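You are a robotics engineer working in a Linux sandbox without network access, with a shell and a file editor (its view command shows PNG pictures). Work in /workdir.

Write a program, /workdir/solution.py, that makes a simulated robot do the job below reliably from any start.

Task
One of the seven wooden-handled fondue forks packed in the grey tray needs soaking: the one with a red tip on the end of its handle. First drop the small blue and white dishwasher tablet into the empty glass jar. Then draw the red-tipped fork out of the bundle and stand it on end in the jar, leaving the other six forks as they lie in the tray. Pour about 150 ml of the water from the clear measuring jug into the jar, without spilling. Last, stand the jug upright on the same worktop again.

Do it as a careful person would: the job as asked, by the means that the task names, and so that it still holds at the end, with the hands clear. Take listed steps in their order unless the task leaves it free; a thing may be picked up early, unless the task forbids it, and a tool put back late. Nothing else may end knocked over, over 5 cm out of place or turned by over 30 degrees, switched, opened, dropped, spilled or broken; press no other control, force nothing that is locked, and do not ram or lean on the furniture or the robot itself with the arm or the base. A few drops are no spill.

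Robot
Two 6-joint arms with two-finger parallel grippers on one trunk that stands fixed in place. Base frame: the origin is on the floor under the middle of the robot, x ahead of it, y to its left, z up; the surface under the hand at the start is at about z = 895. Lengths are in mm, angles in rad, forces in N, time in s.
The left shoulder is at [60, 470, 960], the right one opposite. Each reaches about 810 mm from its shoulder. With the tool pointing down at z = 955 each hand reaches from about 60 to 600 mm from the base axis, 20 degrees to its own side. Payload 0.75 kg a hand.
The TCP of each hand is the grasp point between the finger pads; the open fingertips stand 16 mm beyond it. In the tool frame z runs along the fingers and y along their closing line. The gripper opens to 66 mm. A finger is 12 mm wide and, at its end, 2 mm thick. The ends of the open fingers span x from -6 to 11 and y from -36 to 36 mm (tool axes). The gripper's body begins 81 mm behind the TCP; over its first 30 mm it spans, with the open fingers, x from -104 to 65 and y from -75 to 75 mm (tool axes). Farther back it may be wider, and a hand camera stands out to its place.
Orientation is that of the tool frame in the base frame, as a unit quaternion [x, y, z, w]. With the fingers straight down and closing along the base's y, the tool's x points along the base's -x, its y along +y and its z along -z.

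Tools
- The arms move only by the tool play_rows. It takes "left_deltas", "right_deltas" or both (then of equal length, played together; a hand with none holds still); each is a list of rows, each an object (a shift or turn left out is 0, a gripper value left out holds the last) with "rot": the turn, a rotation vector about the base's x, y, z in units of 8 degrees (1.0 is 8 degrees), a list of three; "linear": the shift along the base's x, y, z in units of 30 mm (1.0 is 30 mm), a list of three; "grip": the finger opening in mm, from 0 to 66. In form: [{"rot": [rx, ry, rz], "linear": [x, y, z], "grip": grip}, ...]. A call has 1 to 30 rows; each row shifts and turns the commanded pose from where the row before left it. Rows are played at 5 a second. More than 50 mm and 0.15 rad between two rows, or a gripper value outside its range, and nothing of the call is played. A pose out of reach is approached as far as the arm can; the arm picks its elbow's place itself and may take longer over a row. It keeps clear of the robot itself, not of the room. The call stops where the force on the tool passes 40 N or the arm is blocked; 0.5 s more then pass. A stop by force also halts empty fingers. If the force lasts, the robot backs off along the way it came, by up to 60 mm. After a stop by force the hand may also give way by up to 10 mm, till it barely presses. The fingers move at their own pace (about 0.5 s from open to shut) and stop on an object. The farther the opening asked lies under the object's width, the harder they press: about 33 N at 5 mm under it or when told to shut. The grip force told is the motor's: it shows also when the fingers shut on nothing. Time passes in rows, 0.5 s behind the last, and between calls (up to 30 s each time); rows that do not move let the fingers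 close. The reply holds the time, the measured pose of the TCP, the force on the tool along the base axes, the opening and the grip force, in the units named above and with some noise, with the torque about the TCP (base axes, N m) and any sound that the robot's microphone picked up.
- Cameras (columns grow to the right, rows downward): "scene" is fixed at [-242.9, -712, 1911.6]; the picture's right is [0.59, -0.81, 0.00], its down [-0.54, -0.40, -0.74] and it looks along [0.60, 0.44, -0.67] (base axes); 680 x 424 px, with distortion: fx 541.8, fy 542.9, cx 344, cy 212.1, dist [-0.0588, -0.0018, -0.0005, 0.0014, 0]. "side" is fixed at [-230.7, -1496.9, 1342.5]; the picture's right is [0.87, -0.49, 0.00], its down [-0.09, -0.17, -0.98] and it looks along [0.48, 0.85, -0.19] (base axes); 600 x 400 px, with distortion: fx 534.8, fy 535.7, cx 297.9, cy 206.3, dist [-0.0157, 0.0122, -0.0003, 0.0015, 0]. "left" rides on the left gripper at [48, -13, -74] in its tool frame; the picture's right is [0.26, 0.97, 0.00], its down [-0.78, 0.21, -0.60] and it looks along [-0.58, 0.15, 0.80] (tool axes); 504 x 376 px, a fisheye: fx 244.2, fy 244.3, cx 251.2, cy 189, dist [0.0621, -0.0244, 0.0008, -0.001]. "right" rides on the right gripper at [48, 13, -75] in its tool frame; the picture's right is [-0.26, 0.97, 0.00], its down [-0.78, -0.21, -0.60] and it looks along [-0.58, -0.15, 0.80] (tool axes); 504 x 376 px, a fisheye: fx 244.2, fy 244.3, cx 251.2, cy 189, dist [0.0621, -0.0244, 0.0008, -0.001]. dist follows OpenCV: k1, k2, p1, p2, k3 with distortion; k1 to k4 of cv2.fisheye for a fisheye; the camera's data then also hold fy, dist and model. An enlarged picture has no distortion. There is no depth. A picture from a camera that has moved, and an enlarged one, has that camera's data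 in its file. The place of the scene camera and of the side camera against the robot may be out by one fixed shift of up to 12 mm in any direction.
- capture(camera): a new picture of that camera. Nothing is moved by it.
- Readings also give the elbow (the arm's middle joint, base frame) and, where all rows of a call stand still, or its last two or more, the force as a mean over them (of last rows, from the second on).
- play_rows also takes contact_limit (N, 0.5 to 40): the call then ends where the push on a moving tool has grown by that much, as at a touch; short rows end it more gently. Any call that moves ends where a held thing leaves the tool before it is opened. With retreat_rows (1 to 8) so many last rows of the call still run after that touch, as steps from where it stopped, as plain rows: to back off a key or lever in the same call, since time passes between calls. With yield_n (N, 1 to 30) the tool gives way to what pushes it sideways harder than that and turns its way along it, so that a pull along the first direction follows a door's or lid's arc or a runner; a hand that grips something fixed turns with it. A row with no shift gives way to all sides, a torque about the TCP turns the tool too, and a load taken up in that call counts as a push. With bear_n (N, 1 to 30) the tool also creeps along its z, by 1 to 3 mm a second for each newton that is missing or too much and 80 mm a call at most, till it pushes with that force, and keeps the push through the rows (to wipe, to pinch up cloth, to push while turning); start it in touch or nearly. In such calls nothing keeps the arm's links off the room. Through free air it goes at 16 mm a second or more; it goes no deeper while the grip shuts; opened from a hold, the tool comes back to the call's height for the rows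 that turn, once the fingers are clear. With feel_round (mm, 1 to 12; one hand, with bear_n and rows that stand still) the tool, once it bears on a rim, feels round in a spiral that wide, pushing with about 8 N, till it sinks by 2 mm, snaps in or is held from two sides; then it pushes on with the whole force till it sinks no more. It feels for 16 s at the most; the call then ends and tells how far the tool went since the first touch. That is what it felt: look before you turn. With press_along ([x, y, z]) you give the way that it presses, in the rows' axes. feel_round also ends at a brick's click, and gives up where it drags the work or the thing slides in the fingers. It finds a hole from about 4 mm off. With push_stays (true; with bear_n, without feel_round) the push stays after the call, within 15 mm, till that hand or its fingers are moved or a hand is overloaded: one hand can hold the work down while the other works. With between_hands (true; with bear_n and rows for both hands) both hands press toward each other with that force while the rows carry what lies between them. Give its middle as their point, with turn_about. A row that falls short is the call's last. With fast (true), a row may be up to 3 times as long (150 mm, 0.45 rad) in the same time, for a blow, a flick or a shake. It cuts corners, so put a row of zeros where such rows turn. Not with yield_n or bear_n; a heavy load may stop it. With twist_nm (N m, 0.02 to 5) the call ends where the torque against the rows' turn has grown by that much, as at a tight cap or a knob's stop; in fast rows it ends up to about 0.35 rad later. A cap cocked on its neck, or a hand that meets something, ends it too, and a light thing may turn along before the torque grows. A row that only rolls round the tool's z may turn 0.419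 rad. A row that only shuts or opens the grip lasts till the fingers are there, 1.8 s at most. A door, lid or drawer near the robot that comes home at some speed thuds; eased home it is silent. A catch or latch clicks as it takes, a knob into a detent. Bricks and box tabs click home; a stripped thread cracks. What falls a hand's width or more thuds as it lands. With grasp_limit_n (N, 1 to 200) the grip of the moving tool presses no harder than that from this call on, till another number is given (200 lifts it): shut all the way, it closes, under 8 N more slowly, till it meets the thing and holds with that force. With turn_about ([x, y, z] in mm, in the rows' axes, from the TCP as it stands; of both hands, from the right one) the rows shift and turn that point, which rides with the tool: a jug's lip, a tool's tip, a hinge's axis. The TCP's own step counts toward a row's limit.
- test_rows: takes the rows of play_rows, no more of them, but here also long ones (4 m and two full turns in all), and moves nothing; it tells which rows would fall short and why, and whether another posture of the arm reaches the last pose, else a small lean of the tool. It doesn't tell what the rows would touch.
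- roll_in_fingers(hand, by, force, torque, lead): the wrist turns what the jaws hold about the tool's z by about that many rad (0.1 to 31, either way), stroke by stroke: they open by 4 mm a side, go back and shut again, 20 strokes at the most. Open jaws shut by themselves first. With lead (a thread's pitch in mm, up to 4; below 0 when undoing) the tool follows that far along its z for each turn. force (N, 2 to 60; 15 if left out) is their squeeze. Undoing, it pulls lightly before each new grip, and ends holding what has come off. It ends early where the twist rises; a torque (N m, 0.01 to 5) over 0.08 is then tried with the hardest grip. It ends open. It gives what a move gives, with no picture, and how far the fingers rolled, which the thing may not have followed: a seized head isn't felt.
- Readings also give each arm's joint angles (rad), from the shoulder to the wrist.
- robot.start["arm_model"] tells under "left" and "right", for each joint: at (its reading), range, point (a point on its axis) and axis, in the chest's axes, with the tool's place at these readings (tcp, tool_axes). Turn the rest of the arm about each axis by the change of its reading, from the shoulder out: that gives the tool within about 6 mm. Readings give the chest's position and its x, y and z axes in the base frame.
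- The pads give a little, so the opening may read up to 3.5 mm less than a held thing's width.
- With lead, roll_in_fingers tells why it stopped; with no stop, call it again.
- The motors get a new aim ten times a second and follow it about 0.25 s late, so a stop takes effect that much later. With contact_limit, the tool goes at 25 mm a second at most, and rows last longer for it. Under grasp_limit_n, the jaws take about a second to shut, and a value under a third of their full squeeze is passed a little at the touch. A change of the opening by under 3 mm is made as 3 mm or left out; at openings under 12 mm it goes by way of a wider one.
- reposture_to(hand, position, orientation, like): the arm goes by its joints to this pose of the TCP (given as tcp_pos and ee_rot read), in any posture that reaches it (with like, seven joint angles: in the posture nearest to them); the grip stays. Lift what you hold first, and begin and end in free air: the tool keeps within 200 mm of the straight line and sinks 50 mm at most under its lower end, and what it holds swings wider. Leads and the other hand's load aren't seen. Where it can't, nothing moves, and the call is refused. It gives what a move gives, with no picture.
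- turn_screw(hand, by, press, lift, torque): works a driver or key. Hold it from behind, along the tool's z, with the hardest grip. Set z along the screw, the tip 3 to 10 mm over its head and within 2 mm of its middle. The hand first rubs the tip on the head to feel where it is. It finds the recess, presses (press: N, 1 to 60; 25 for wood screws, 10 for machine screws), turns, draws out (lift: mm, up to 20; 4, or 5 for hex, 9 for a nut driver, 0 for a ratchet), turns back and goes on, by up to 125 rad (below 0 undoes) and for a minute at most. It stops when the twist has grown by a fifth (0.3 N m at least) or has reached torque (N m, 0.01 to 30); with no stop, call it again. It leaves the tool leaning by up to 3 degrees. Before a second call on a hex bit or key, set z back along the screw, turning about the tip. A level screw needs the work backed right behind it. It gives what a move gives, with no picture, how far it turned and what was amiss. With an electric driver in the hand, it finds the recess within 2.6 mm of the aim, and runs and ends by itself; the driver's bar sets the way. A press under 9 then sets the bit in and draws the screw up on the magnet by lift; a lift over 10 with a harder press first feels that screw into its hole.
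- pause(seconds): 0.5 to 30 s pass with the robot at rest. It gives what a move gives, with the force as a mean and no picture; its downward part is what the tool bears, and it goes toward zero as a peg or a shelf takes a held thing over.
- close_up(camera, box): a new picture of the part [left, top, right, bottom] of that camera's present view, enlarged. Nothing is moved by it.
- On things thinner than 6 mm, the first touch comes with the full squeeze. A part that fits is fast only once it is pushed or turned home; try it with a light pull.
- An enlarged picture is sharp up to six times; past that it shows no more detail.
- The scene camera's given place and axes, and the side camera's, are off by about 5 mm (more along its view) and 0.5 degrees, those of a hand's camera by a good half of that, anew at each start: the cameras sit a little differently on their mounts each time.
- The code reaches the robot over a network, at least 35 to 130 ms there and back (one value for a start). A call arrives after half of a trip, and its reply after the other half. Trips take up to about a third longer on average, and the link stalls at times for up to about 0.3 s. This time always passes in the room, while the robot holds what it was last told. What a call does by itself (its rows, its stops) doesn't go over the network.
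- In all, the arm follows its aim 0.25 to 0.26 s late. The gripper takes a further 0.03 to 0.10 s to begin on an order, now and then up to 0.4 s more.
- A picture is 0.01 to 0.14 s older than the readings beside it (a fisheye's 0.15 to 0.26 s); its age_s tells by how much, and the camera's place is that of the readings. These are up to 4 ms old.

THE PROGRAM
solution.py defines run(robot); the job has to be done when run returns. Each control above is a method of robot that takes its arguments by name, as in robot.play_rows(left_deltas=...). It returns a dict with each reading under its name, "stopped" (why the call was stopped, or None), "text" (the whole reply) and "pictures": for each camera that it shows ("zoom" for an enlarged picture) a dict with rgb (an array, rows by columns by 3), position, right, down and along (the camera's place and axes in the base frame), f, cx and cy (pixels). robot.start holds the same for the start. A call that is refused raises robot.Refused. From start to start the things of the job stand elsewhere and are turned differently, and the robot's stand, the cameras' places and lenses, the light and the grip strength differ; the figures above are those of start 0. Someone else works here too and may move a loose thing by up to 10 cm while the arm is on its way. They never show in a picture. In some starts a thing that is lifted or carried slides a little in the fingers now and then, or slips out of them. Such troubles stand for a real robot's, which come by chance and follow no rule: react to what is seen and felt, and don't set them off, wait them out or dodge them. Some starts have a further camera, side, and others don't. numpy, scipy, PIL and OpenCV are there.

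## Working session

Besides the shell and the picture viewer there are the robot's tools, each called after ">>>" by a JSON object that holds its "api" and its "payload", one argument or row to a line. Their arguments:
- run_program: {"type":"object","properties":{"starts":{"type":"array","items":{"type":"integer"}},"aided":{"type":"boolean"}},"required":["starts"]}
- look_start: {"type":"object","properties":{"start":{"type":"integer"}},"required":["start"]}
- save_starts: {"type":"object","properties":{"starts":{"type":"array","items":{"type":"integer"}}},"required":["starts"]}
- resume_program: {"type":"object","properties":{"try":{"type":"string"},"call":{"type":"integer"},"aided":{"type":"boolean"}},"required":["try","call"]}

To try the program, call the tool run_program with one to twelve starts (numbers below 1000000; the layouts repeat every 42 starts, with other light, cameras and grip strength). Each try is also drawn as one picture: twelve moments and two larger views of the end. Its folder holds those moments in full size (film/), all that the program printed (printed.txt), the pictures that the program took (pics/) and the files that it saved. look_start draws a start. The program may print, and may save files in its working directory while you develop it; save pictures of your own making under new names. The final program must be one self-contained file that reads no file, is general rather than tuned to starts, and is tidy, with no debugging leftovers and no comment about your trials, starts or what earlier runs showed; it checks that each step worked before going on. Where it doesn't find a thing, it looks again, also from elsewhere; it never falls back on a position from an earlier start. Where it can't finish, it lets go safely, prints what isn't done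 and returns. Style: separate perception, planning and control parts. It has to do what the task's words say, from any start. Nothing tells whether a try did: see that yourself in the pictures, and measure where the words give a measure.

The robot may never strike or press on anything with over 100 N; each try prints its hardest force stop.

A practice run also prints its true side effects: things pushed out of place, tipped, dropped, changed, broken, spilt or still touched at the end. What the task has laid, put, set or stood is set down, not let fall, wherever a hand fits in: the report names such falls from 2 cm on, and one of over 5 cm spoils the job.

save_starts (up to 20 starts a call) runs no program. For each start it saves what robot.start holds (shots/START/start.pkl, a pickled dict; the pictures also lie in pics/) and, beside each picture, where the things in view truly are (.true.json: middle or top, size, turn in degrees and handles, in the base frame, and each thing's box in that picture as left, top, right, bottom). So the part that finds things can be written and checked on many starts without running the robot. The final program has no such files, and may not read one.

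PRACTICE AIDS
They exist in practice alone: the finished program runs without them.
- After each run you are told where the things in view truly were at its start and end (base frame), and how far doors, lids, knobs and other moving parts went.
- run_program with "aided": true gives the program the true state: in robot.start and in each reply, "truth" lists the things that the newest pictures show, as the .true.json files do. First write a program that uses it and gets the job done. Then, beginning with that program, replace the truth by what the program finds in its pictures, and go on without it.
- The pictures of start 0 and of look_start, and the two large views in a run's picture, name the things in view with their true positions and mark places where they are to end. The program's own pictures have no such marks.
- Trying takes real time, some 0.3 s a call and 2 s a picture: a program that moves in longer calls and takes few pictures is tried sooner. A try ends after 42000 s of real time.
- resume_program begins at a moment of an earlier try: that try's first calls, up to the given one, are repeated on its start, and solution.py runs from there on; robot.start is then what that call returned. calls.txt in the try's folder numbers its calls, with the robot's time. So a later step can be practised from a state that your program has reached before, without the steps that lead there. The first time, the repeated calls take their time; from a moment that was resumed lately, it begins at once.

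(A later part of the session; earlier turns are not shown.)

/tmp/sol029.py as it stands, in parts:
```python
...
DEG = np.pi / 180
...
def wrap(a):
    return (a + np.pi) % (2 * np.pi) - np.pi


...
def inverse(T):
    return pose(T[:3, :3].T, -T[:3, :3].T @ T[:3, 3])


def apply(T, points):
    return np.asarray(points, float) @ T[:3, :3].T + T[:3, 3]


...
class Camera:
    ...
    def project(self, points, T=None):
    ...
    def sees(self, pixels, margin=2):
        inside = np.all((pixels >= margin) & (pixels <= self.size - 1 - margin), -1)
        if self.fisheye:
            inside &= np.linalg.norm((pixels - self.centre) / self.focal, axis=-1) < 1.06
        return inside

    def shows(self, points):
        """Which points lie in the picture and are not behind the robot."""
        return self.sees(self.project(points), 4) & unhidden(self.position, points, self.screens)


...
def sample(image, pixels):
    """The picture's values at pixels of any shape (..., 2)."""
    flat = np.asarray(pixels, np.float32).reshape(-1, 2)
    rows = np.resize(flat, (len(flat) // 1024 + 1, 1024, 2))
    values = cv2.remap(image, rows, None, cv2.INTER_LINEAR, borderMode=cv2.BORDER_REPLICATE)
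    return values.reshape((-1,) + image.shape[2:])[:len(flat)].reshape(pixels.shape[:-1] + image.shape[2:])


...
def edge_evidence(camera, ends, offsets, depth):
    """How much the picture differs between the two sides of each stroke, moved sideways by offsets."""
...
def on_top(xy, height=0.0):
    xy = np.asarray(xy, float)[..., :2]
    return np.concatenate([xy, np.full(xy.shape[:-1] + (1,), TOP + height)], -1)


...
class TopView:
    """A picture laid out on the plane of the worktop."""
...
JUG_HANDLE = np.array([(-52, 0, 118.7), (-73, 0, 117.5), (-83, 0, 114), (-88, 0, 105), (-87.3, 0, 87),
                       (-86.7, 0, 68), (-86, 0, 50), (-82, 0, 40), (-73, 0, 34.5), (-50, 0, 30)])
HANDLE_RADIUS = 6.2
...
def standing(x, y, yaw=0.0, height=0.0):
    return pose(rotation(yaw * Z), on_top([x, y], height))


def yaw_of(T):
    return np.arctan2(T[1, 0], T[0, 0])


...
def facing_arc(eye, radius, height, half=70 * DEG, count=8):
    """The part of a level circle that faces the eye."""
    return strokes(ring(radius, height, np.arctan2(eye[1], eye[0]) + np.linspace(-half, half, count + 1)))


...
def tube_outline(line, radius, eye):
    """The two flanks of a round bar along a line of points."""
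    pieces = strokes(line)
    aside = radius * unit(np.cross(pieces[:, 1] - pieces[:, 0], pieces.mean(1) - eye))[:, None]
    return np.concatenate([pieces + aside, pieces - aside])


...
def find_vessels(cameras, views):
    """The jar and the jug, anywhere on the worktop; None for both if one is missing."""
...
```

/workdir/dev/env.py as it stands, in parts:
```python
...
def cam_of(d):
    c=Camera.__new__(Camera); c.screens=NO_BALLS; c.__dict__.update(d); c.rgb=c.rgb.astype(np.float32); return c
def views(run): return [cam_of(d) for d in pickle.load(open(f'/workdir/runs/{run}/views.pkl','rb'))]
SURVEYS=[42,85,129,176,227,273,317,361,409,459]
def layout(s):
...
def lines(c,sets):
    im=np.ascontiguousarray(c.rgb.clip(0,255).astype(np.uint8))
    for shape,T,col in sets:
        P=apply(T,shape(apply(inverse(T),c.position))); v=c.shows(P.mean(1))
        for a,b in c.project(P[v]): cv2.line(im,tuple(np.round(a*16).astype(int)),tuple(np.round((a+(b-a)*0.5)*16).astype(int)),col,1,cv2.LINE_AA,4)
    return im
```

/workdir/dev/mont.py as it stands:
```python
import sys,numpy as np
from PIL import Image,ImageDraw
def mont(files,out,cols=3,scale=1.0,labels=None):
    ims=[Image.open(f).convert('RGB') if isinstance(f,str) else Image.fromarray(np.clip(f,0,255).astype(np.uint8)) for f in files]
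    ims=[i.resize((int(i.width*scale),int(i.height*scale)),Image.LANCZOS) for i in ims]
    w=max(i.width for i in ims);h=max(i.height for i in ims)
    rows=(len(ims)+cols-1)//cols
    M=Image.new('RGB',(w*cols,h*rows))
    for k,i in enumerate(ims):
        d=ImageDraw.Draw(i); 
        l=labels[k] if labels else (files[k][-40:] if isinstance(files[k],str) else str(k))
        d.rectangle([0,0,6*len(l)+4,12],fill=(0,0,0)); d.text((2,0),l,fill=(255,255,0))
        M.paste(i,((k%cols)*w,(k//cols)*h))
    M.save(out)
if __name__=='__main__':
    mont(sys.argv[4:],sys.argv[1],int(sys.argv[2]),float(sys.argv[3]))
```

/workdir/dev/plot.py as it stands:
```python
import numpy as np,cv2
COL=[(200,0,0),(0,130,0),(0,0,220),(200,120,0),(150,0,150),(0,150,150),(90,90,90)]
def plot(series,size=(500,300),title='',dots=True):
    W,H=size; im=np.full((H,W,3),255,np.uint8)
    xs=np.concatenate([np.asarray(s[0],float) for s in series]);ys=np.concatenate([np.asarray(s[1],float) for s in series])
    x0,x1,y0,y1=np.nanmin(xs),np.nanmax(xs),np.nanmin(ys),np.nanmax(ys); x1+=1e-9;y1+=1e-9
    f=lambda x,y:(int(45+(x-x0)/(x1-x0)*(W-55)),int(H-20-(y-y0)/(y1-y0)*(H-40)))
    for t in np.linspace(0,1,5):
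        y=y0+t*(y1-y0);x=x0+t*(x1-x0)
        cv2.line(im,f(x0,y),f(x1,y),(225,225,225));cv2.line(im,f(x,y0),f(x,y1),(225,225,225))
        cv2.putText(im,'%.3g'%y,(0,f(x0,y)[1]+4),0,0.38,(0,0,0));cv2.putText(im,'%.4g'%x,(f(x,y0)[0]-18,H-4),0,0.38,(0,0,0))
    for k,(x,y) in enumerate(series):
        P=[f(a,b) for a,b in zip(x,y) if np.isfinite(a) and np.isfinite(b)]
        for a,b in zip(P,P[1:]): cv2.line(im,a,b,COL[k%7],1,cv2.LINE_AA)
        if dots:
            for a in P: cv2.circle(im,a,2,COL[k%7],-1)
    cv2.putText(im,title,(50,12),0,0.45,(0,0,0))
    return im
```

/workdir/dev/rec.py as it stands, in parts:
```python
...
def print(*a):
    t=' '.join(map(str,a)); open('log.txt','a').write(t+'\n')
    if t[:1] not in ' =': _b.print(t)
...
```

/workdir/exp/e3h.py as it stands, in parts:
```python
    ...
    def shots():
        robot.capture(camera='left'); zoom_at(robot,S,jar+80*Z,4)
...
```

```bash
cd /workdir && cat parts/n_eyes.py && cat dev/env.py dev/rec.py dev/sub.py dev/build.sh dev/calls.py dev/pics.py dev/replay.py dev/t_plan.py
```

```text
# ======================================================================================
# Control: taking pictures
# ======================================================================================


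class Eyes:
    """Takes pictures and works out where each was truly taken from."""

    # x, y, z, yaw and lean of the left hand; the right hand mirrors them
    SURVEY = [(320, 330, 1160, -0.3, 0.25), (400, 330, 1170, -0.3, 0.6), (330, 80, 1160, -0.35, 0.45), (390, 140, 1140, -1.3, 0.25)]
    FURTHER = [(380, 430, 1150, -0.9, 0.6), (300, 220, 1170, 0.2, 0.1), (400, 220, 1150, -0.6, 0.7), (330, 60, 1140, -0.8, 0.25)]
    PARK = (170, 700, 1170, 1.0, 0.1)

    def __init__(self, robot, arms):
        self.robot, self.arms = robot, arms
        self.scene = Camera(robot.start["pictures"]["scene"])
        self.worktop = None
        self.gains = {}

    @staticmethod
    def posture(arm, x, y, z, yaw, lean):
        side = 1 if arm.side == "left" else -1
        return arm.kinematics.solve(pose(tool_facing(side * yaw, lean), [x, side * y, z]))

    def _screens(self, name):
        """What may stand in a camera's way: the arms, but of its own only the fingers."""
        return np.concatenate([Figure(arm, arm.opening).whole(arm.q)[-2 * len(FINGER_BALLS) if arm.side == name else 0:]
                               for arm in self.arms])

    def _enlarged(self, name, camera, low, high):
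        """An enlarged part of a camera's view, with that camera's true pose."""
        box = [int(v) for v in (*np.maximum(low, 0), *np.minimum(high, camera.size))]
        zoom = Camera(self.robot.close_up(camera=name, box=box)["pictures"]["zoom"], self._screens(name))
        zoom.T = camera.T @ inverse(camera.told) @ zoom.told
        zoom.rgb *= self.gains.get(name, 1)
        return zoom

    def _around(self, name, camera, centre, radius):
        pixel = camera.project(centre)
        if not camera.sees(pixel):
            return []
        shape = np.ones(2) if camera.fisheye else camera.size / camera.size[1]
        half = np.minimum(shape * camera.focal * radius / np.linalg.norm(centre - camera.position), camera.size / 2)
        low = np.clip(pixel - half, 0, camera.size - 2 * half)
        return [self._enlarged(name, camera, low, low + 2 * half)]

    def from_above(self, centre, radius):
        """A list of the scene camera's enlarged picture of a place; empty if it is out of view."""
        return self._around("scene", self.scene, centre, radius)

    def whole_worktop(self):
        """Enlarged pictures of the scene camera that together cover the worktop within reach."""
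        cells = np.stack(np.meshgrid(np.arange(240, 760, 20), np.arange(-500, 420, 20)), -1).reshape(-1, 2)
        pixels = self.scene.project(on_top(cells))
        pixels = pixels[self.scene.sees(pixels)]
        first, span, tile = pixels.min(0), np.ptp(pixels, axis=0), self.scene.size / 2.6
        count = np.ceil(span / (tile - 12)).astype(int)
        zooms = []
        for index in np.ndindex(*count):
            low = np.clip(first + span * (np.array(index) + 0.5) / count - tile / 2, 0, self.scene.size - tile)
            if np.all((pixels > low + 8) & (pixels < low + tile - 8), 1).sum() > 12:
                zooms.append(self._enlarged("scene", self.scene, low, low + tile))
        return zooms

    def _shot(self, arm):
        shot = self.robot.capture(camera=arm.side)["pictures"][arm.side]
        camera = Camera(shot, self._screens(arm.side))
        camera.T = arm.pose @ arm.mount
        camera.rgb *= self.gains.get(arm.side, 1)
        return shot, camera

    def _balance(self, name, cameras):
        self.gains[name] = white_balance([TopView(camera) for camera in cameras])
        for camera in cameras:
            camera.rgb *= self.gains[name]

    def from_hand(self, arm, centre=None, radius=None, trim=True):
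        """A list of the hand's picture and, for a given place, an enlarged one; trims the arm's calibration."""
        arm.wait(0.5)
        camera = self._shot(arm)[1]
        if trim and camera.position[2] > TOP + 140 and self.worktop.locate(camera, (12, 3), 3):
            error = difference(camera.T @ inverse(arm.mount), arm.pose)
            arm.offsets = arm.offsets + arm.joint_step(arm.q, error)
        return [camera] + ([] if centre is None else self._around(arm.side, camera, centre, radius))

    def survey(self):
        """Look over the worktop from above and with both hands, and calibrate on it; returns the pictures."""
        calibrations = [Calibration(arm.nominal, arm.q, arm.mount) for arm in self.arms]
        for arm in self.arms:
            arm.follow([self.posture(arm, *self.PARK)], grip=66)
        zooms = self.whole_worktop()
        self._balance("scene", zooms)
        self.worktop = Worktop([TopView(zoom) for zoom in zooms])
        taken = []
        for arm, calibration in zip(self.arms, calibrations):
            shots = []
            for place, opening in zip(self.SURVEY, (66, 66, 66, 30)):
                arm.follow([self.posture(arm, *place)], grip=opening, rest=3)
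                shot, camera = self._shot(arm)
                shots.append((shot, arm.opening))
                sighting = self.worktop.locate(camera, (70, 6, 3), 30)
                if sighting:
                    calibration.add(arm.q_read, *sighting, camera)
                taken.append((calibration, arm.q_read, camera))
            calibration.seat = fit_mount(arm.mount, shots)
            self._balance(arm.side, [camera for owner, _, camera in taken if owner is calibration])
            arm.follow([self.posture(arm, *place) for place in (self.SURVEY[0], self.PARK)], grip=66)
            if len(calibration.sightings) < 2:
                raise Trouble(f"the {arm.side} hand's camera could not be calibrated on the worktop")
        self.scene.T = calibrate_together(self.scene.T, calibrations)
        for arm, calibration in zip(self.arms, calibrations):
            arm.adopt(calibration)
        for zoom in zooms:
            zoom.T = self.scene.T @ inverse(self.scene.told) @ zoom.told
        self.worktop = Worktop([TopView(zoom) for zoom in zooms])
        for calibration, q, camera in taken:
            camera.T = calibration.camera_pose(q)
            self.worktop.locate(camera, (4,), 2)
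        for _, _, camera in taken:
            self.worktop.add(TopView(camera), 0.3)
        return zooms + [camera for _, _, camera in taken]
import sys,glob,pickle,json,os
import numpy as np
np.set_printoptions(suppress=True,linewidth=160,precision=2)
sys.path.insert(0,'/workdir/dev')
for _f in sorted(glob.glob('/workdir/parts/*.py')): exec(compile(open(_f).read(),_f,'exec'))
from mont import mont
from plot import plot
def start_of(s): return pickle.load(open(f'/workdir/shots/{s}/start.pkl','rb'))
_st=start_of(0)
KIN={h:Kinematics(_st['arm_model'][h],np.array(_st['chest position'],float)) for h in('left','right')}
def load_rec(run):
    log=pickle.load(open(f'/workdir/runs/{run}/rec.pkl','rb'))
    for n,k,r in log:
        for p in r.get('pictures',{}).values(): p['rgb']=cv2.imdecode(p['rgb'],1)
    return log
def cam_of(d):
    c=Camera.__new__(Camera); c.screens=NO_BALLS; c.__dict__.update(d); c.rgb=c.rgb.astype(np.float32); return c
def views(run): return [cam_of(d) for d in pickle.load(open(f'/workdir/runs/{run}/views.pkl','rb'))]
SURVEYS=[42,85,129,176,227,273,317,361,409,459]
def layout(s):
    th={}
    for k in (s%42,s%42+42,s%42+84):
      for f in glob.glob(f'/workdir/shots/{k}/pics/*.true.json'):
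        for t in json.load(open(f))['things']:
            if t['name']=='right worktop' or 'centre' in t: th.setdefault(t['name'],[]).append(t)
    L={}; g=lambda n:th[n][0]
    t=g('dishwasher tablet'); L['tablet']=np.r_[t['centre'][:2],t['yaw']*DEG]
    L['jar']=np.array(g('empty jar')['centre'][:2])
    t=g('measuring jug'); L['jug']=np.r_[np.array(t['centre'][:2])+23.5*heading(t['yaw']*DEG)[:2],t['yaw']*DEG]
    L['fork']=np.array(g('fondue fork')['centre'][:2]); L['tray']=L['fork']-[0,3]
    w=g('right worktop')['top']; L['x0']=w[0]-200; L['dy']=w[1]+250
    return L
class Replay:
    """Plays a recorded try back to the code, offline."""
    class Refused(Exception): pass
    class End(BaseException): pass
    def __init__(s,run): s.log=load_rec(run); s.start=s.log[0][2]; s.i=0
    def __getattr__(s,n):
        def f(**k):
            s.i+=1
            if s.i>=len(s.log): raise Replay.End()
            e=s.log[s.i]; assert e[0]==n,(s.i,e[0],n); s.last=e[2]; return e[2]
        return f
class FakeArm:
    def __init__(s,h):
        s.side=h; s.kinematics=KIN[h]; s.mount=inverse(pose(Rotation.from_quat(_st[h+'_ee_rot']).as_matrix(),_st[h+'_tcp_pos']))@Camera(_st['pictures'][h]).T
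        s.q=Eyes.posture(s,*Eyes.PARK)
def fake_scene(s):
    L=layout(s); front,cov=pickle.load(open('/workdir/runs/018_start459/room.pkl','rb')); c=map_cells(10); R=layout(459)
    cov=cov&~((c[...,0]<front+330)&(c[...,1]<R['dy']+320))&(np.linalg.norm(c-R['jug'][:2]-[30,-10],axis=-1)>85)
    cov=ndimage.shift(cov,[round((L['x0']-280)/10),round((L['dy']+100)/10)],order=0,mode='nearest')
    cov|=(np.abs(c-L['tray'])<[83,128]).all(-1)
    way=np.array([0,-np.cos(7*DEG),-np.sin(7*DEG)])
    return Scene([FakeArm('right'),FakeArm('left')],L['x0'],cov,standing(*L['tablet']+[0,0,np.pi/2]),pose(tool_axes(way,Z),np.r_[L['fork'],917]-123*way),standing(*L['jar']),standing(*L['jug']))
def spy(run,*fns):
    for s in pickle.load(open(f'/workdir/runs/{run}/spy.pkl','rb')):
        if not fns or s['fn'] in fns:
            s['cams']=[cam_of(dict(d,rgb=cv2.imdecode(d['rgb'],1))) for d in s['cams']]; yield s
def lines(c,sets):
    im=np.ascontiguousarray(c.rgb.clip(0,255).astype(np.uint8))
    for shape,T,col in sets:
        P=apply(T,shape(apply(inverse(T),c.position))); v=c.shows(P.mean(1))
        for a,b in c.project(P[v]): cv2.line(im,tuple(np.round(a*16).astype(int)),tuple(np.round((a+(b-a)*0.5)*16).astype(int)),col,1,cv2.LINE_AA,4)
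    return im


import pickle as _pickle, gc as _gc, builtins as _b
class _Rec:
    def __init__(s,robot,resume=None):
        s.r=robot; s.Refused=robot.Refused; s.old=[]
        if resume:
            s.old=_pickle.load(open('/workdir/runs/%s/rec.pkl'%resume[0],'rb'))[:resume[1]+1]
            s.log=[s.old.pop(0)]; s.start=s._full(s.log[0][2])
        else:
            s.start=robot.start; s.log=[('start',{},s._strip(robot.start))]
        s.replay=bool(resume)
    def _strip(s,r):
        r=dict(r)
        if 'pictures' in r: r['pictures']={k:dict(p,rgb=cv2.imencode('.png',p['rgb'])[1]) for k,p in r['pictures'].items()}
        return r
    def _full(s,r):
        r=dict(r)
        if 'pictures' in r: r['pictures']={k:dict(p,rgb=cv2.imdecode(p['rgb'],1)) for k,p in r['pictures'].items()}
        return r
    def _fix(s):
        for a in [o for o in _gc.get_objects() if isinstance(o,Arm)]:
            h=a.side; rd=lambda r:pose(Rotation.from_quat(r[h+'_ee_rot']).as_matrix(),r[h+'_tcp_pos']); C=rd(s.start)
            for n,k,r in s.log[1:]:
                for row in k.get(h+'_deltas',[]):
                    C=nudged(C,np.r_[30*np.array(row.get('linear',[0,0,0])),8*DEG*np.array(row.get('rot',[0,0,0]))])
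                if h+'_deltas' in k and r['stopped']: C=rd(r)
            a.command=C
    def __getattr__(s,n):
        def f(**k):
            if s.old:
                e=s.old.pop(0); assert e[0]==n,('replay differs at',len(s.log),e[0],n); s.log.append(e); r=s._full(e[2])
                if not s.old: s._fix(); print('--- live from call',len(s.log))
            else:
                r=getattr(s.r,n)(**k); s.log.append((n,k,s._strip(r)))
            s.last=r; return r
        return f
_run=run
def run(robot):
    r=_Rec(robot,globals().get('RESUME'))
    try: _run(r)
    finally: _pickle.dump(r.log,open('rec.pkl','wb'))
def print(*a):
    t=' '.join(map(str,a)); open('log.txt','a').write(t+'\n')
    if t[:1] not in ' =': _b.print(t)
_SHOTS=[]
def _pack(c): return dict(c.__dict__,rgb=cv2.imencode('.png',c.rgb.clip(0,255).round().astype(np.uint8))[1])
def _spy(name):
    f=globals()[name]
    def g(*a,**k):
        r=f(*a,**k); cams=next(x for x in a if isinstance(x,list) and x and isinstance(x[0],Camera))
        _SHOTS.append(dict(i=len(_R[0].log),fn=name,cams=[_pack(c) for c in cams],args=[x.__name__ if callable(x) else x for x in a if not isinstance(x,list)],kw=k,res=r)); return r
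    globals()[name]=g
for _n in ('find_vessels','refind_vessel','held_jug','held_fork'): _spy(_n)
_R=[]; _init=_Rec.__init__
def _i(s,*a): _R.append(s); _init(s,*a)
_Rec.__init__=_i
_run2=run
def run(robot):
    try: _run2(robot)
    finally: _pickle.dump(_SHOTS,open('spy.pkl','wb'))
def sub(path,old,new,count=1):
    path=path if '/' in path else '/workdir/parts/'+path
    s=open(path).read(); assert old in s,(path,old[:60]); open(path,'w').write(s.replace(old,new,count))
def redef(path,name,new):
    """Replace a top-level function or a method by name."""
    import re
    path=path if '/' in path else '/workdir/parts/'+path
    L=open(path).read().split('\n'); i=next(k for k,l in enumerate(L) if re.match(r'\s*def %s\('%name,l)); ind=len(L[i])-len(L[i].lstrip())
    j=i+1
    while j<len(L) and (not L[j].strip() or len(L[j])-len(L[j].lstrip())>ind): j+=1
    while not L[j-1].strip(): j-=1
    if not new:
        while not L[i-1].strip(): i-=1
    open(path,'w').write('\n'.join(L[:i]+(new.strip('\n').split('\n') if new else [])+L[j:]))
#!/bin/bash
cd /workdir; cat parts/*.py "$@" > solution.py; python3 -m py_compile solution.py && wc -l solution.py
exec(open('/workdir/dev/env.py').read())
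log=load_rec(sys.argv[1]); a,b=int(sys.argv[2]),int(sys.argv[3])
for i,(n,k,r) in enumerate(log):
    if a<=i<=b:
        h=[x for x in('left','right') if x+'_deltas' in k]
        if h:
            h=h[0]; d=30*np.sum([row.get('linear',[0,0,0]) for row in k[h+'_deltas']],0)
            print(i,'%.1f'%r['time'],h[0],len(k[h+'_deltas']),'cmd',d.round(1),'tcp',r[h+'_tcp_pos'],'F',r[h+'_force'],'g',r[h+'_grip_width'],r[h+'_grip_force'],r['stopped'] or '',[l for l in r['text'].split('\n') if 'sound' in l.lower() or 'hear' in l.lower()] or '')
        else: print(i,n,k.get('camera',''))
exec(open('/workdir/dev/env.py').read())
# usage: pics.py run first last [scale] [cols] [kinds]
run=sys.argv[1]; log=load_rec(run); a,b=int(sys.argv[2]),int(sys.argv[3]); ims=[];lab=[]
for i,(n,k,r) in enumerate(log):
    if a<=i<=b and (len(sys.argv)<7 or any(w in n+k.get('camera','') for w in sys.argv[6].split(','))):
        for name,p in r.get('pictures',{}).items(): ims.append(cv2.resize(p['rgb'],None,fx=504/p['rgb'].shape[1],fy=504/p['rgb'].shape[1],interpolation=cv2.INTER_AREA)); lab.append('%d %s'%(i,k.get('camera')))
mont(ims,'out/m.png',int(sys.argv[5]) if len(sys.argv)>5 else 4,float(sys.argv[4]) if len(sys.argv)>4 else 0.7,lab)
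exec(open('/workdir/dev/env.py').read())
import io,contextlib
def replay(run,upto,steps=None,quiet=True):
    """Runs the job offline on a record until call upto; returns the job."""
    R=Replay(run); R.full=R.log; R.log=R.log[:upto+1]; job=Job(R); job.shots=[]
    for name in('from_hand','from_above'):
        def wrapf(f):
            def g(*a,**k):
                c=f(*a,**k); job.shots+=[(R.i,x) for x in c]; return c
            return g
        setattr(job.eyes,name,wrapf(getattr(job.eyes,name)))
    job.looks=[]; ti=job.take_in
    def take_in(c): job.looks.append((R.i,c)); return ti(c)
    job.take_in=take_in
    with contextlib.redirect_stdout(io.StringIO() if quiet else sys.stdout):
        try:
            job.carry_out()
        except Replay.End: pass
        except Trouble as e: print('TROUBLE',e)
    return job
def draw(cam,sets,k=1):
    im=cv2.resize(cam.rgb.clip(0,255).astype(np.uint8),None,fx=k,fy=k,interpolation=cv2.INTER_CUBIC)
    for P,col in sets:
        for p in cam.project(np.reshape(P,(-1,3))): cv2.circle(im,tuple(np.round((p+0.5)*k-0.5).astype(int)),1,col,-1)
    return im
def outl(shape,T,cam): return apply(T,shape(apply(inverse(T),cam.position)))
exec(open('/workdir/dev/env.py').read())
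import time
def gn(g): return ('H' if g[2,3]<110 else 'R%d/'%round(np.arctan2(g[1,3],g[0,3])/DEG))+'az%d p%d'%(round(np.arctan2(g[1,2],g[0,2])/DEG),round(np.arcsin(-g[2,2])/DEG))
for s in (map(int,sys.argv[1:]) if sys.argv[1:] else range(42)):
    sc=fake_scene(s); t=time.time(); out='%2d jar %s jug %s %4.0f|'%(s,sc.jar[:2,3],sc.jug[:2,3].round(),yaw_of(sc.jug)/DEG)
    pourers=find_pourers(sc)
    for k in range(3):
        p=plan_pour(sc,pourers,1.0)
        if p: break
        r=plan_restaging(sc,pourers)
        if r is None: out+=' NORESTAGE'; break
        out+=' %s %s %.1f-> %s %d |'%(r[0].side[0],gn(r[1]),taking_merits(sc,r[0],np.array([sc.jug,r[3]]),r[1][None],30).min(),r[3][:2,3].round(),round(yaw_of(r[3])/DEG)); sc.jug=r[3]
    d=0 if p is None else p[2]
    out+=' pour '+('NONE' if p is None else '%s %s dir%d %.1f %.1f'%(p[0].side[0],gn(p[1]),round(d/DEG),taking_merits(sc,p[0],sc.jug[None],p[1][None],30)[0,0],pouring_merits(sc,*p[:2]).max()))
    holds=footholds(d); sc=fake_scene(s)
    p=plan_fork(sc,holds); out+=' | fork '+('NONE' if p is None else '%s b%d %.1f'%(p[0].side[0],round(np.arccos(p[1][2,2])/DEG),plan_standing(sc,*p,holds)[0]))
    print(out,'%.0fs'%(time.time()-t))
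```

```bash
cd /workdir && cat dev/old_replay.py | head -30; cat runs/029_start1054/log.txt | cut -c1-170 | head -120; ls runs | tail -20
```

```text
exec(open('/workdir/dev/env.py').read())
# replay with the solution of that run, collecting take_jug shots
import io,contextlib,runpy
def old_replay(run,upto=9999):
    src=open(f'/workdir/runs/{run}/solution.py').read().split('import pickle as _pickle')[0].replace('robot.last[','robot.log[robot.i][2][')
    G={'print':lambda *a:None}; exec(compile(src,'old','exec'),G)
    R=Replay(run); R.log=R.log[:upto+1]; shots=[]
    def scr(eyes,own):
        return np.concatenate([Figure(a,a.opening).whole(a.q)[-10 if a is own else 0:] for a in eyes.arms])
    fh=G['Eyes'].from_hand
    def from_hand(self,arm,*a,**k):
        c=fh(self,arm,*a,**k); fr=sys._getframe(1); job=fr.f_locals.get('self')
        shots.append(dict(i=R.i,fn=fr.f_code.co_name,cams=[dict(x.__dict__,screens=scr(self,arm)) for x in c],tool=arm.pose,side=arm.side,J=fr.f_locals.get('J',fr.f_locals.get('T')),jug=getattr(getattr(job,'scene',None),'jug',None),jar=getattr(getattr(job,'scene',None),'jar',None),grasp=fr.f_locals.get('grasp'),load=(lambda l:l and dict(grasp=l.grasp,first=getattr(l,'first_grasp',None),tool=l.arm.pose))(getattr(job,'load',None)),worker=fr.f_locals['arm'].pose if 'arm' in fr.f_locals else None)); return c
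    G['Eyes'].from_hand=from_hand
    fa=G['Eyes'].from_above
    def from_above(self,*a,**k):
        c=fa(self,*a,**k); shots.append(dict(i=R.i,fn='above',by=sys._getframe(1).f_code.co_name,cams=[dict(x.__dict__,screens=scr(self,None)) for x in c])); return c
    G['Eyes'].from_above=from_above
    ti=G['Job'].take_in
    def take_in(self,c): shots.append(dict(i=R.i,fn='take_in',cams=[dict(x.__dict__,rgb=x.rgb.clip(0,255).astype(np.uint8)) for x in c])); return ti(self,c)
    G['Job'].take_in=take_in
    with contextlib.redirect_stdout(io.StringIO()):
        try: G['run'](R)
        except (Replay.End,Exception) as e: err=e
    return [s for s in shots if s['fn']!='tour']
if __name__=='__main__':
  for run in sys.argv[1:]:
    s=old_replay(run); pickle.dump(s,open(f'/workdir/runs/{run}/shots.pkl','wb')); print(run,[x['i'] for x in s if x['fn']=='take_in'],[x['i'] for x in s if x['fn']=='look_at_jug'])
      tablet shares [0.0, 1.0, 0.0, 0.92, 1.0, 0.0, 0.0]
      standing votes 0.0 14
      levels [49.6, 41.5, 49.3, 47.4, 48.9, 49.8]
   found [[311.0, 190.0], [319.0, 126.0], [476.0, 149.0], [480.0, 11.0]] 160 in jar False False water 238
== drop_tablet [27]
   tablet left 26.0 [ 1.9 -0. ]
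   tablet left 26.0 [-0.7  0.5]
      opening [25.6, 25.6, 25.6]
      refind [(1.07, [-0.5, 0.7]), (1.07, [-0.5, 0.7])]
      refind [(1.1, [-0.2, -0.3]), (1.1, [-0.2, -0.3])]
      tablet shares [1.0, 1.0, 1.0, 0.88, 0.58, 1.0, 0.96, 1.0]
      standing votes 0.0 15
      levels [49.5, 49.4, 48.7, 48.8, 49.8]
   found [None, [319.0, 125.0], [476.0, 149.0], [480.0, 11.0]] 160 in jar True False water 239
== stand_fork [100]
   fork shut left 75 [0.7 0.3 1.1] 0.7
      opening [8.8, 8.8, 8.8]
   held [[-0.2, 0.8, 0.6], [-0.7, 1.5, 0.6]]
      refind [(1.11, [-0.9, 0.8])]
   down [ 0.4 -0.6  0.8] prongs [-3.6 17.5 10. ]
      tablet shares [1.0, 1.0, 1.0, 0.96, 0.5, 1.0, 0.96, 0.96]
      standing votes 5.95 15
      levels [49.5, 49.5, 48.4, 48.8, 50.1, 49.8]
   found [None, [663.0, 22.0], [476.0, 149.0], [480.0, 11.0]] 160 in jar True True water 239
== fill_jar [192]
   restage left [ 31.  34. 128.] [330. 191.] -160
      refind [(1.53, [-0.2, 0.1])]
      refind [(1.52, [-0.8, 0.4])]
      opening [5.6, 5.5, 5.5]
      held 1.29 1 [-5 -2  4 -2  3 -3] tilt 2.2
   put down [330. 191.] 1.9
      tablet shares [1.0, 1.0, 1.0, 0.96, 0.75, 1.0, 0.83]
      standing votes 4.96 14
      levels []
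   found [None, [667.0, 20.0], [476.0, 149.0], [333.0, 190.0]] 101 in jar True True water 239
== fill_jar [269]
   pour left [-88.  -8.  78.] 15
      refind [(1.3, [-1.4, 0.4])]
      refind [(1.03, [-2.2, 0.0]), (1.02, [1.5, -0.6])]
      missed 0.0
While pouring the water: the fingers missed their hold.
   at [291]
      tablet shares [1.0, 1.0, 1.0, 0.96, 0.83, 1.0, 0.83]
      standing votes 4.97 14
      levels []
   found [None, [667.0, 20.0], [476.0, 149.0], [347.0, 190.0]] 90 in jar True True water 239
== fill_jar [329]
   pour left [-88.  -8.  78.] 15
      refind [(1.35, [-1.5, 0.3])]
      refind [(1.09, [-2.1, 0.4]), (1.08, [1.0, 0.0])]
      missed 0.0
While pouring the water: the fingers missed their hold.
   at [350]
      tablet shares [1.0, 1.0, 1.0, 0.96, 0.75, 1.0, 0.79]
      standing votes 4.97 14
      levels [49.2]
   found [None, [667.0, 20.0], [476.0, 149.0], [362.0, 190.0]] 80 in jar True True water 239
== fill_jar [388]
   pour left [-88.  -8.  78.] 15
      refind [(1.25, [2.7, 0.3])]
      refind [(0.98, [-2.2, 1.1]), (0.98, [-2.3, 1.1])]
      missed 0.0
While pouring the water: the fingers missed their hold.
   at [409]
      tablet shares [0.04, 1.0, 1.0, 0.96, 0.79, 1.0, 1.0]
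      standing votes 4.97 14
      levels [49.6, 47.6, 43.2]
   found [None, [666.0, 19.0], [476.0, 149.0], [377.0, 185.0]] 76 in jar True True water 239
== fill_jar [447]
   pour left [-88.  -8.  78.] 15
      refind [(1.29, [2.3, -0.1])]
      refind [(1.02, [1.2, 0.8]), (0.88, [-2.5, 1.0])]
      missed 0.0
While pouring the water: the fingers missed their hold.
   at [468]
      tablet shares [0.0, 1.0, 1.0, 0.96, 0.67, 1.0, 0.0]
      standing votes 4.97 14
      levels [49.7, 49.4, 43.3]
   found [None, [667.0, 20.0], [476.0, 149.0], [392.0, 181.0]] -142 in jar True True water 239
== fill_jar [506]
   pour left [-86.   8.  78.] 285
      refind [(0.99, [-2.9, 0.7]), (0.98, [-2.9, 0.7])]
      refind [(1.02, [-2.5, 1.0]), (0.96, [2.1, -0.4])]
      opening [7.4, 7.2, 7.2]
      held 1.1 1 [-3 -5 -1 -1  0 -2] tilt 4.6
      refind [(1.22, [0.3, -0.4])]
      held 1.23 1 [-2  2 -7 -1  2  1] tilt 1.4
      held 1.01 99 [  3  44  -7  50   2 -24] tilt 50.2
While pouring the water: the left arm cannot reach that far.
   at [547]
Given up: the left arm was stopped: stopped in row 2 (left hand): the force on the tool passed its limit at 40 N (the readings are from after the stop); the commanded pos
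   put down [330. 191.] 31.3
022_start500
023_start1008
023_start1009
023_start1010
023_start501
024_start3
025_start3
026_start1009
027_start1009
028_start26
028_start30
028_start9
029_start1050
029_start1051
029_start1053
029_start1054
029_start1057
029_start1058
029_start1061
029_start1068
```

```bash
cd /workdir && export OMP_NUM_THREADS=1 && cat > dev/t1.py <<'E'
exec(open('/workdir/dev/env.py').read())
S=[s for s in pickle.load(open('runs/029_start1054/shots.pkl','rb')) if s['fn']=='take_in']
print([s['i'] for s in S])
s=S[3]; cams=[cam_of(d) for d in s['cams']]
ims=[];lab=[]
for k,c in enumerate(cams):
    p=c.project(on_top([333,190],70))
    if not c.sees(p): continue
    im=lines(c,[(jug_outline,standing(333,190,101*DEG),(255,0,0)),(jug_outline,standing(333,190,-160*DEG),(0,255,0))])
    sc=c.focal[0]/np.linalg.norm(on_top([333,190],70)-c.position); h=int(130*sc)
    im=cv2.getRectSubPix(im,(2*h,2*h),tuple(map(float,p))); ims.append(cv2.resize(im,(380,380),interpolation=cv2.INTER_CUBIC)); lab.append(str(k))
mont(ims,'out/m.png',4,1,lab)
E
python3 dev/t1.py
```

```text
[26, 99, 191, 268, 328, 387, 446, 505]
```

View /workdir/out/m.png

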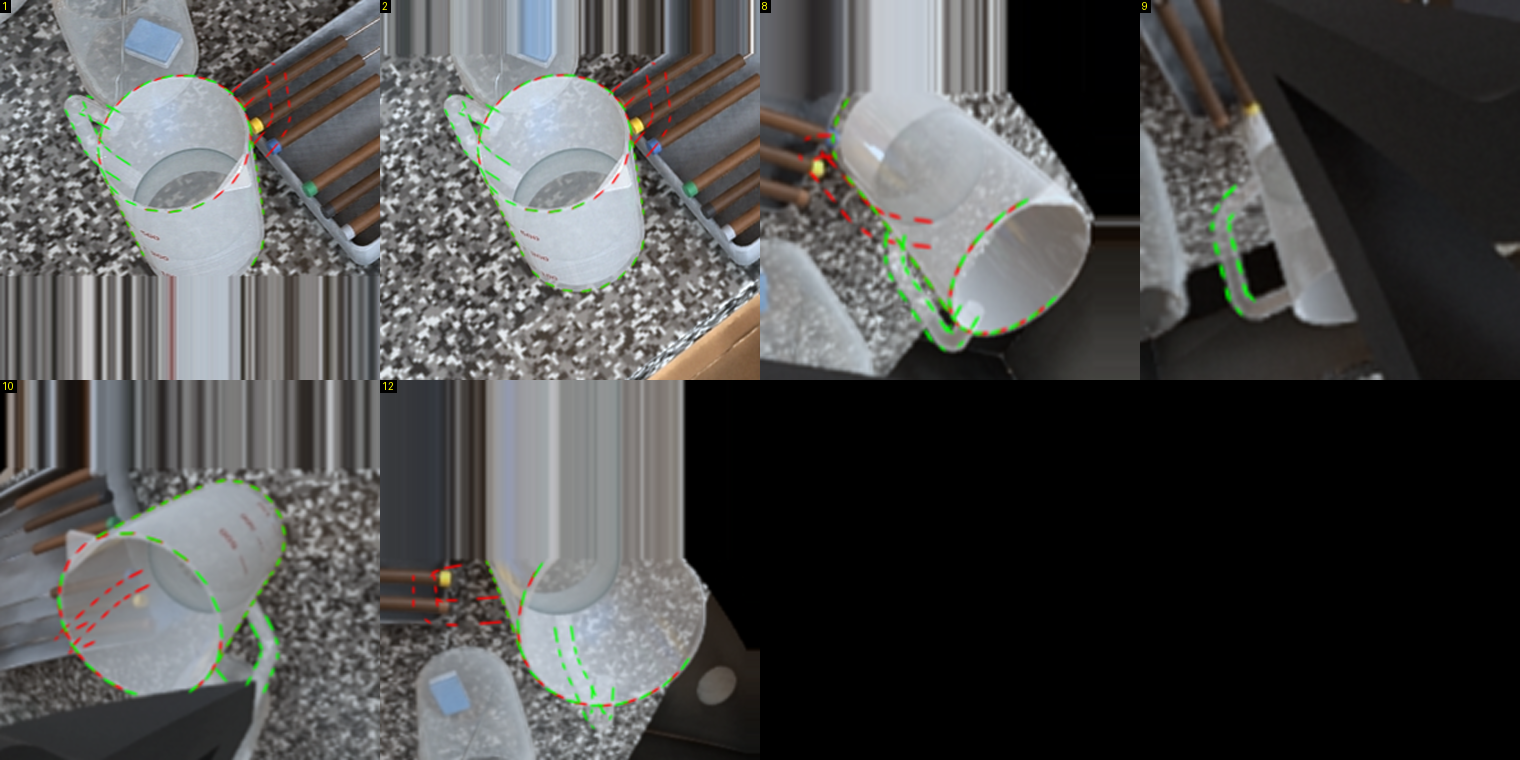

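```bash
cd /workdir && export OMP_NUM_THREADS=1 && ls runs/*/shots.pkl runs/*/views.pkl | tr '\n' ' '; cat > dev/mk_looks.py <<'E'
exec(open('/workdir/dev/env.py').read())
import io,contextlib
out=[]
def pack(c): return dict(c.__dict__,rgb=cv2.imencode('.png',c.rgb.clip(0,255).round().astype(np.uint8))[1])
def add(name,cams):
    with contextlib.redirect_stdout(io.StringIO()):
        jar,jug=find_vessels(cams,[TopView(c) for c in cams])
    if jar is None: print(name,'none'); return
    L=layout(int(name.split('start')[1].split(':')[0]))
    print(name,jug[:2,3].round(),round(yaw_of(jug)/DEG),'layout',L['jug'][:2].round(),round(L['jug'][2]/DEG),flush=True)
    out.append(dict(name=name,cams=[pack(c) for c in cams],jar=jar,jug=jug,L=L))
for s in SURVEYS: add('018_start%d'%s,views('018_start%d'%s))
for f in sorted(glob.glob('runs/*/shots.pkl')):
    for s in pickle.load(open(f,'rb')):
        if s['fn']=='take_in': add(f.split('/')[1]+':%d'%s['i'],[cam_of(d) for d in s['cams']])
pickle.dump(out,open('out/looks.pkl','wb'))
E
timeout 560 python3 dev/mk_looks.py
```

```text
runs/012_start2/views.pkl runs/012_start4/views.pkl runs/018_start129/views.pkl runs/018_start176/views.pkl runs/018_start227/views.pkl runs/018_start273/views.pkl runs/018_start317/views.pkl runs/018_start361/views.pkl runs/018_start409/views.pkl runs/018_start42/views.pkl runs/018_start459/views.pkl runs/018_start85/views.pkl runs/022_start5/shots.pkl runs/022_start500/shots.pkl runs/023_start1008/shots.pkl runs/023_start1009/shots.pkl runs/023_start1010/shots.pkl runs/023_start501/shots.pkl runs/028_start26/shots.pkl runs/028_start30/shots.pkl runs/028_start9/shots.pkl runs/029_start1050/shots.pkl runs/029_start1051/shots.pkl runs/029_start1053/shots.pkl runs/029_start1054/shots.pkl runs/029_start1058/shots.pkl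 runs/029_start1061/shots.pkl runs/029_start1068/shots.pkl 018_start42 [ 577. -170.] -165 layout [ 576. -169.] -165
018_start85 [ 626. -237.] -118 layout [ 625. -237.] -118
018_start129 [ 486. -140.] -81 layout [ 485. -140.] -81
018_start176 [541.  92.] 78 layout [536.  90.] 79
018_start227 [ 577. -217.] 63 layout [ 576. -214.] 63
018_start273 [ 580. -239.] 171 layout [ 580. -236.] 172
018_start317 [ 628. -268.] -13 layout [ 625. -266.] -13
018_start361 [ 466. -356.] 94 layout [ 466. -353.] 95
018_start409 [536.  31.] 12 layout [534.  35.] 12
018_start459 [ 609. -186.] -1 layout [ 606. -185.] -2
029_start1050:26 [ 577. -171.] -166 layout [ 576. -169.] -165
029_start1050:100 [ 577. -171.] -166 layout [ 576. -169.] -165
029_start1050:182 [ 577. -171.] -166 layout [ 576. -169.] -165
029_start1050:251 [396.   9.] -58 layout [ 576. -169.] -165
029_start1050:370 [519.  12.] -147 layout [ 576. -169.] -165
029_start1051:22 [ 626. -239.] -118 layout [ 625. -237.] -118
029_start1051:92 [ 626. -239.] -118 layout [ 625. -237.] -118
029_start1051:179 [ 626. -239.] -118 layout [ 625. -237.] -118
029_start1053:26 [ 486. -140.] -81 layout [ 485. -140.] -81
029_start1053:68 [ 486. -141.] -81 layout [ 485. -140.] -81
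029_start1053:127 [ 486. -140.] -81 layout [ 485. -140.] -81
029_start1053:163 [ 486. -141.] -81 layout [ 485. -140.] -81
029_start1053:199 [ 486. -141.] -81 layout [ 485. -140.] -81
029_start1053:235 [ 486. -141.] -81 layout [ 485. -140.] -81
029_start1053:271 [ 486. -140.] -81 layout [ 485. -140.] -81
029_start1054:26 [480.  11.] 160 layout [479.  13.] 160
029_start1054:99 [480.  11.] 160 layout [479.  13.] 160
029_start1054:191 [480.  11.] 160 layout [479.  13.] 160
029_start1054:268 [333. 190.] 101 layout [479.  13.] 160
029_start1054:328 [347. 190.] 90 layout [479.  13.] 160
029_start1054:387 [362. 190.] 80 layout [479.  13.] 160
029_start1054:446 [377. 185.] 76 layout [479.  13.] 160
029_start1054:505 [392. 181.] -142 layout [479.  13.] 160
029_start1058:26 [539.  89.] 79 layout [536.  90.] 79
029_start1058:99 [539.  90.] 79 layout [536.  90.] 79
029_start1058:188 [539.  90.] 79 layout [536.  90.] 79
029_start1058:263 [538.  90.] 80 layout [536.  90.] 79
029_start1058:387 [539.  91.] 82 layout [536.  90.] 79
029_start1061:26 [ 476. -153.] -95 layout [ 474. -151.] -95
029_start1061:101 [ 476. -153.] -95 layout [ 474. -151.] -95
029_start1061:195 [ 476. -153.] -95 layout [ 474. -151.] -95
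029_start1061:266 [478. -61.] -12 layout [ 474. -151.] -95
029_start1061:340 [474. -93.] -15 layout [ 474. -151.] -95
029_start1061:455 [479. -92.] -18 layout [ 474. -151.] -95
```

```bash
cd /workdir && export OMP_NUM_THREADS=1 && cat > dev/t_yaw.py <<'E'
exec(open('/workdir/dev/env.py').read())
D=pickle.load(open('out/looks.pkl','rb'))
TR={'029_start1054:268':-160,'029_start1054:328':-157,'029_start1054:387':-152,'029_start1054:446':-147}
yaws=np.arange(0,360,4)*DEG
def edge(xy,cameras):
    poses,total=[standing(*xy,y) for y in yaws],np.zeros(len(yaws))
    for camera in cameras:
        space=[apply(T,tube_outline(JUG_HANDLE,HANDLE_RADIUS,apply(inverse(T),camera.position))) for T in poses]
        scale=camera.focal[0]/np.linalg.norm(on_top(xy,70)-camera.position)
        ends=camera.project(np.concatenate(space))
        score=edge_evidence(camera,ends,np.linspace(-2,2,7)*scale,max(4*scale,2.5))[0]
        score=np.minimum(np.sqrt(np.maximum(score.max(1),0)),1.2).reshape(len(yaws),2,-1).min(1).mean(1)
        total+=score-np.median(score)
    return total
def both(xy,cameras):
    poses,total=[standing(*xy,y) for y in yaws],np.zeros(len(yaws))
    body=standing(*xy)
    for camera in cameras:
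        wall=apply(body,facing_arc(apply(inverse(body),camera.position),46,np.float64(100)).mean(1))
        wall=np.concatenate([wall+h*Z for h in(-20,0,20)]); wall=wall[camera.shows(wall)]
        if len(wall)<4: continue
        pale=np.median(sample(camera.rgb,camera.project(wall)),0)
        space=np.array([apply(T,tube_outline(JUG_HANDLE,HANDLE_RADIUS,apply(inverse(T),camera.position))) for T in poses])
        scale=camera.focal[0]/np.linalg.norm(on_top(xy,70)-camera.position)
        ends=camera.project(space.reshape(-1,2,3))
        score=edge_evidence(camera,ends,np.linspace(-2,2,7)*scale,max(4*scale,2.5))[0]
        score=np.minimum(np.sqrt(np.maximum(score.max(1),0)),1.2).reshape(len(yaws),2,-1).min(1)
        line=space.reshape(len(yaws),2,-1,2,3).mean(1)
        pts=line[:,:,:1]+np.linspace(0.1,0.9,5)[:,None]*(line[:,:,1:]-line[:,:,:1])
        col=sample(camera.rgb,camera.project(pts))/pale
        milky=np.clip((col.min(-1)-np.ptp(col,axis=-1)-0.55)/0.2,-1,1).mean(-1)
        shown=camera.shows(line.mean(2).reshape(-1,3)).reshape(len(yaws),-1)
        s=(np.where(milky>0,score*milky,0.5*milky)*shown).mean(1)
        total+=s-np.median(s)
    return total
for d in D:
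    cams=[cam_of(dict(c,rgb=cv2.imdecode(c['rgb'],1))) for c in d['cams']]
    t=TR.get(d['name'],yaw_of(d['jug'])/DEG)*DEG; near=np.abs(wrap(yaws-t))<16*DEG
    o=d['name']
    for f in(edge,both):
        s=f(d['jug'][:2,3],cams); o+='  %.2f/%.2f'%(s[near].max(),s[~near].max())
    print(o)
E
timeout 560 python3 dev/t_yaw.py
```

```text
Traceback (most recent call last):
  File "/workdir/dev/t_yaw.py", line 2, in <module>
    D=pickle.load(open('out/looks.pkl','rb'))
                  ~~~~^^^^^^^^^^^^^^^^^^^^^^
FileNotFoundError: [Errno 2] No such file or directory: 'out/looks.pkl'
```

```bash
cd /workdir && export OMP_NUM_THREADS=1 && cat > dev/mk_looks.py <<'E'
exec(open('/workdir/dev/env.py').read())
T={'018_start42':(577,-170,-165),'018_start85':(626,-237,-118),'018_start129':(486,-140,-81),'018_start176':(541,92,78),'018_start227':(577,-217,63),'018_start273':(580,-239,171),'018_start317':(628,-268,-13),'018_start361':(466,-356,94),'018_start409':(536,31,12),'018_start459':(609,-186,-1),
'029_start1050:26':(577,-171,-166),'029_start1050:251':(396,9,-58),'029_start1050:370':(519,12,-147),'029_start1051:179':(626,-239,-118),'029_start1053:26':(486,-140,-81),'029_start1054:191':(480,11,160),'029_start1054:268':(333,190,-160),'029_start1054:328':(347,190,-157),'029_start1054:387':(362,190,-152),'029_start1054:446':(377,185,-147),'029_start1054:505':(392,181,-142),'029_start1058:188':(539,90,79),'029_start1058:387':(539,91,82),'029_start1061:195':(476,-153,-95),'029_start1061:266':(478,-61,-12),'029_start1061:340':(474,-93,-15),'029_start1061:455':(479,-92,-18)}
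out=[]
def pack(c): return dict(c.__dict__,rgb=cv2.imencode('.png',c.rgb.clip(0,255).round().astype(np.uint8))[1])
def add(name,cams):
    x,y,a=T[name]; out.append(dict(name=name,cams=[pack(c) for c in cams],jug=standing(x,y,a*DEG)))
for s in SURVEYS: add('018_start%d'%s,views('018_start%d'%s))
for f in sorted(glob.glob('runs/029*/shots.pkl')):
    for s in pickle.load(open(f,'rb')):
        n=f.split('/')[1]+':%d'%s['i']
        if s['fn']=='take_in' and n in T: add(n,[cam_of(d) for d in s['cams']])
pickle.dump(out,open('out/looks.pkl','wb'))
E
python3 dev/mk_looks.py && timeout 500 python3 dev/t_yaw.py
```

```text
018_start42  2.62/0.99  4.52/1.23
018_start85  5.46/2.10  7.29/2.46
018_start129  4.31/0.93  7.40/2.17
018_start176  2.43/1.26  6.28/3.47
018_start227  3.53/1.67  7.01/1.90
018_start273  3.60/1.28  6.42/2.32
018_start317  4.26/1.64  7.64/3.14
018_start361  2.33/2.16  4.21/1.71
018_start409  5.53/1.37  8.71/2.04
018_start459  5.34/2.62  9.11/2.15
029_start1050:26  4.18/1.84  5.40/2.30
029_start1050:251  3.19/2.87  5.37/2.20
029_start1050:370  3.99/1.47  7.14/2.53
029_start1051:179  5.10/1.48  6.07/1.74
029_start1053:26  6.99/1.70  9.64/2.49
029_start1054:191  7.07/1.26  11.14/1.66
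029_start1054:268  3.17/4.71  4.14/2.00
029_start1054:328  2.79/4.62  3.79/2.04
029_start1054:387  3.48/4.57  5.15/2.30
029_start1054:446  3.78/4.44  5.42/1.96
029_start1054:505  3.97/3.53  5.35/1.66
029_start1058:188  8.32/1.97  11.96/1.61
029_start1058:387  7.71/2.20  11.10/1.32
029_start1061:195  7.43/1.91  7.83/2.27
029_start1061:266  3.36/1.03  5.46/2.14
029_start1061:340  3.47/1.45  5.75/2.01
029_start1061:455  3.27/1.51  5.28/2.12
```

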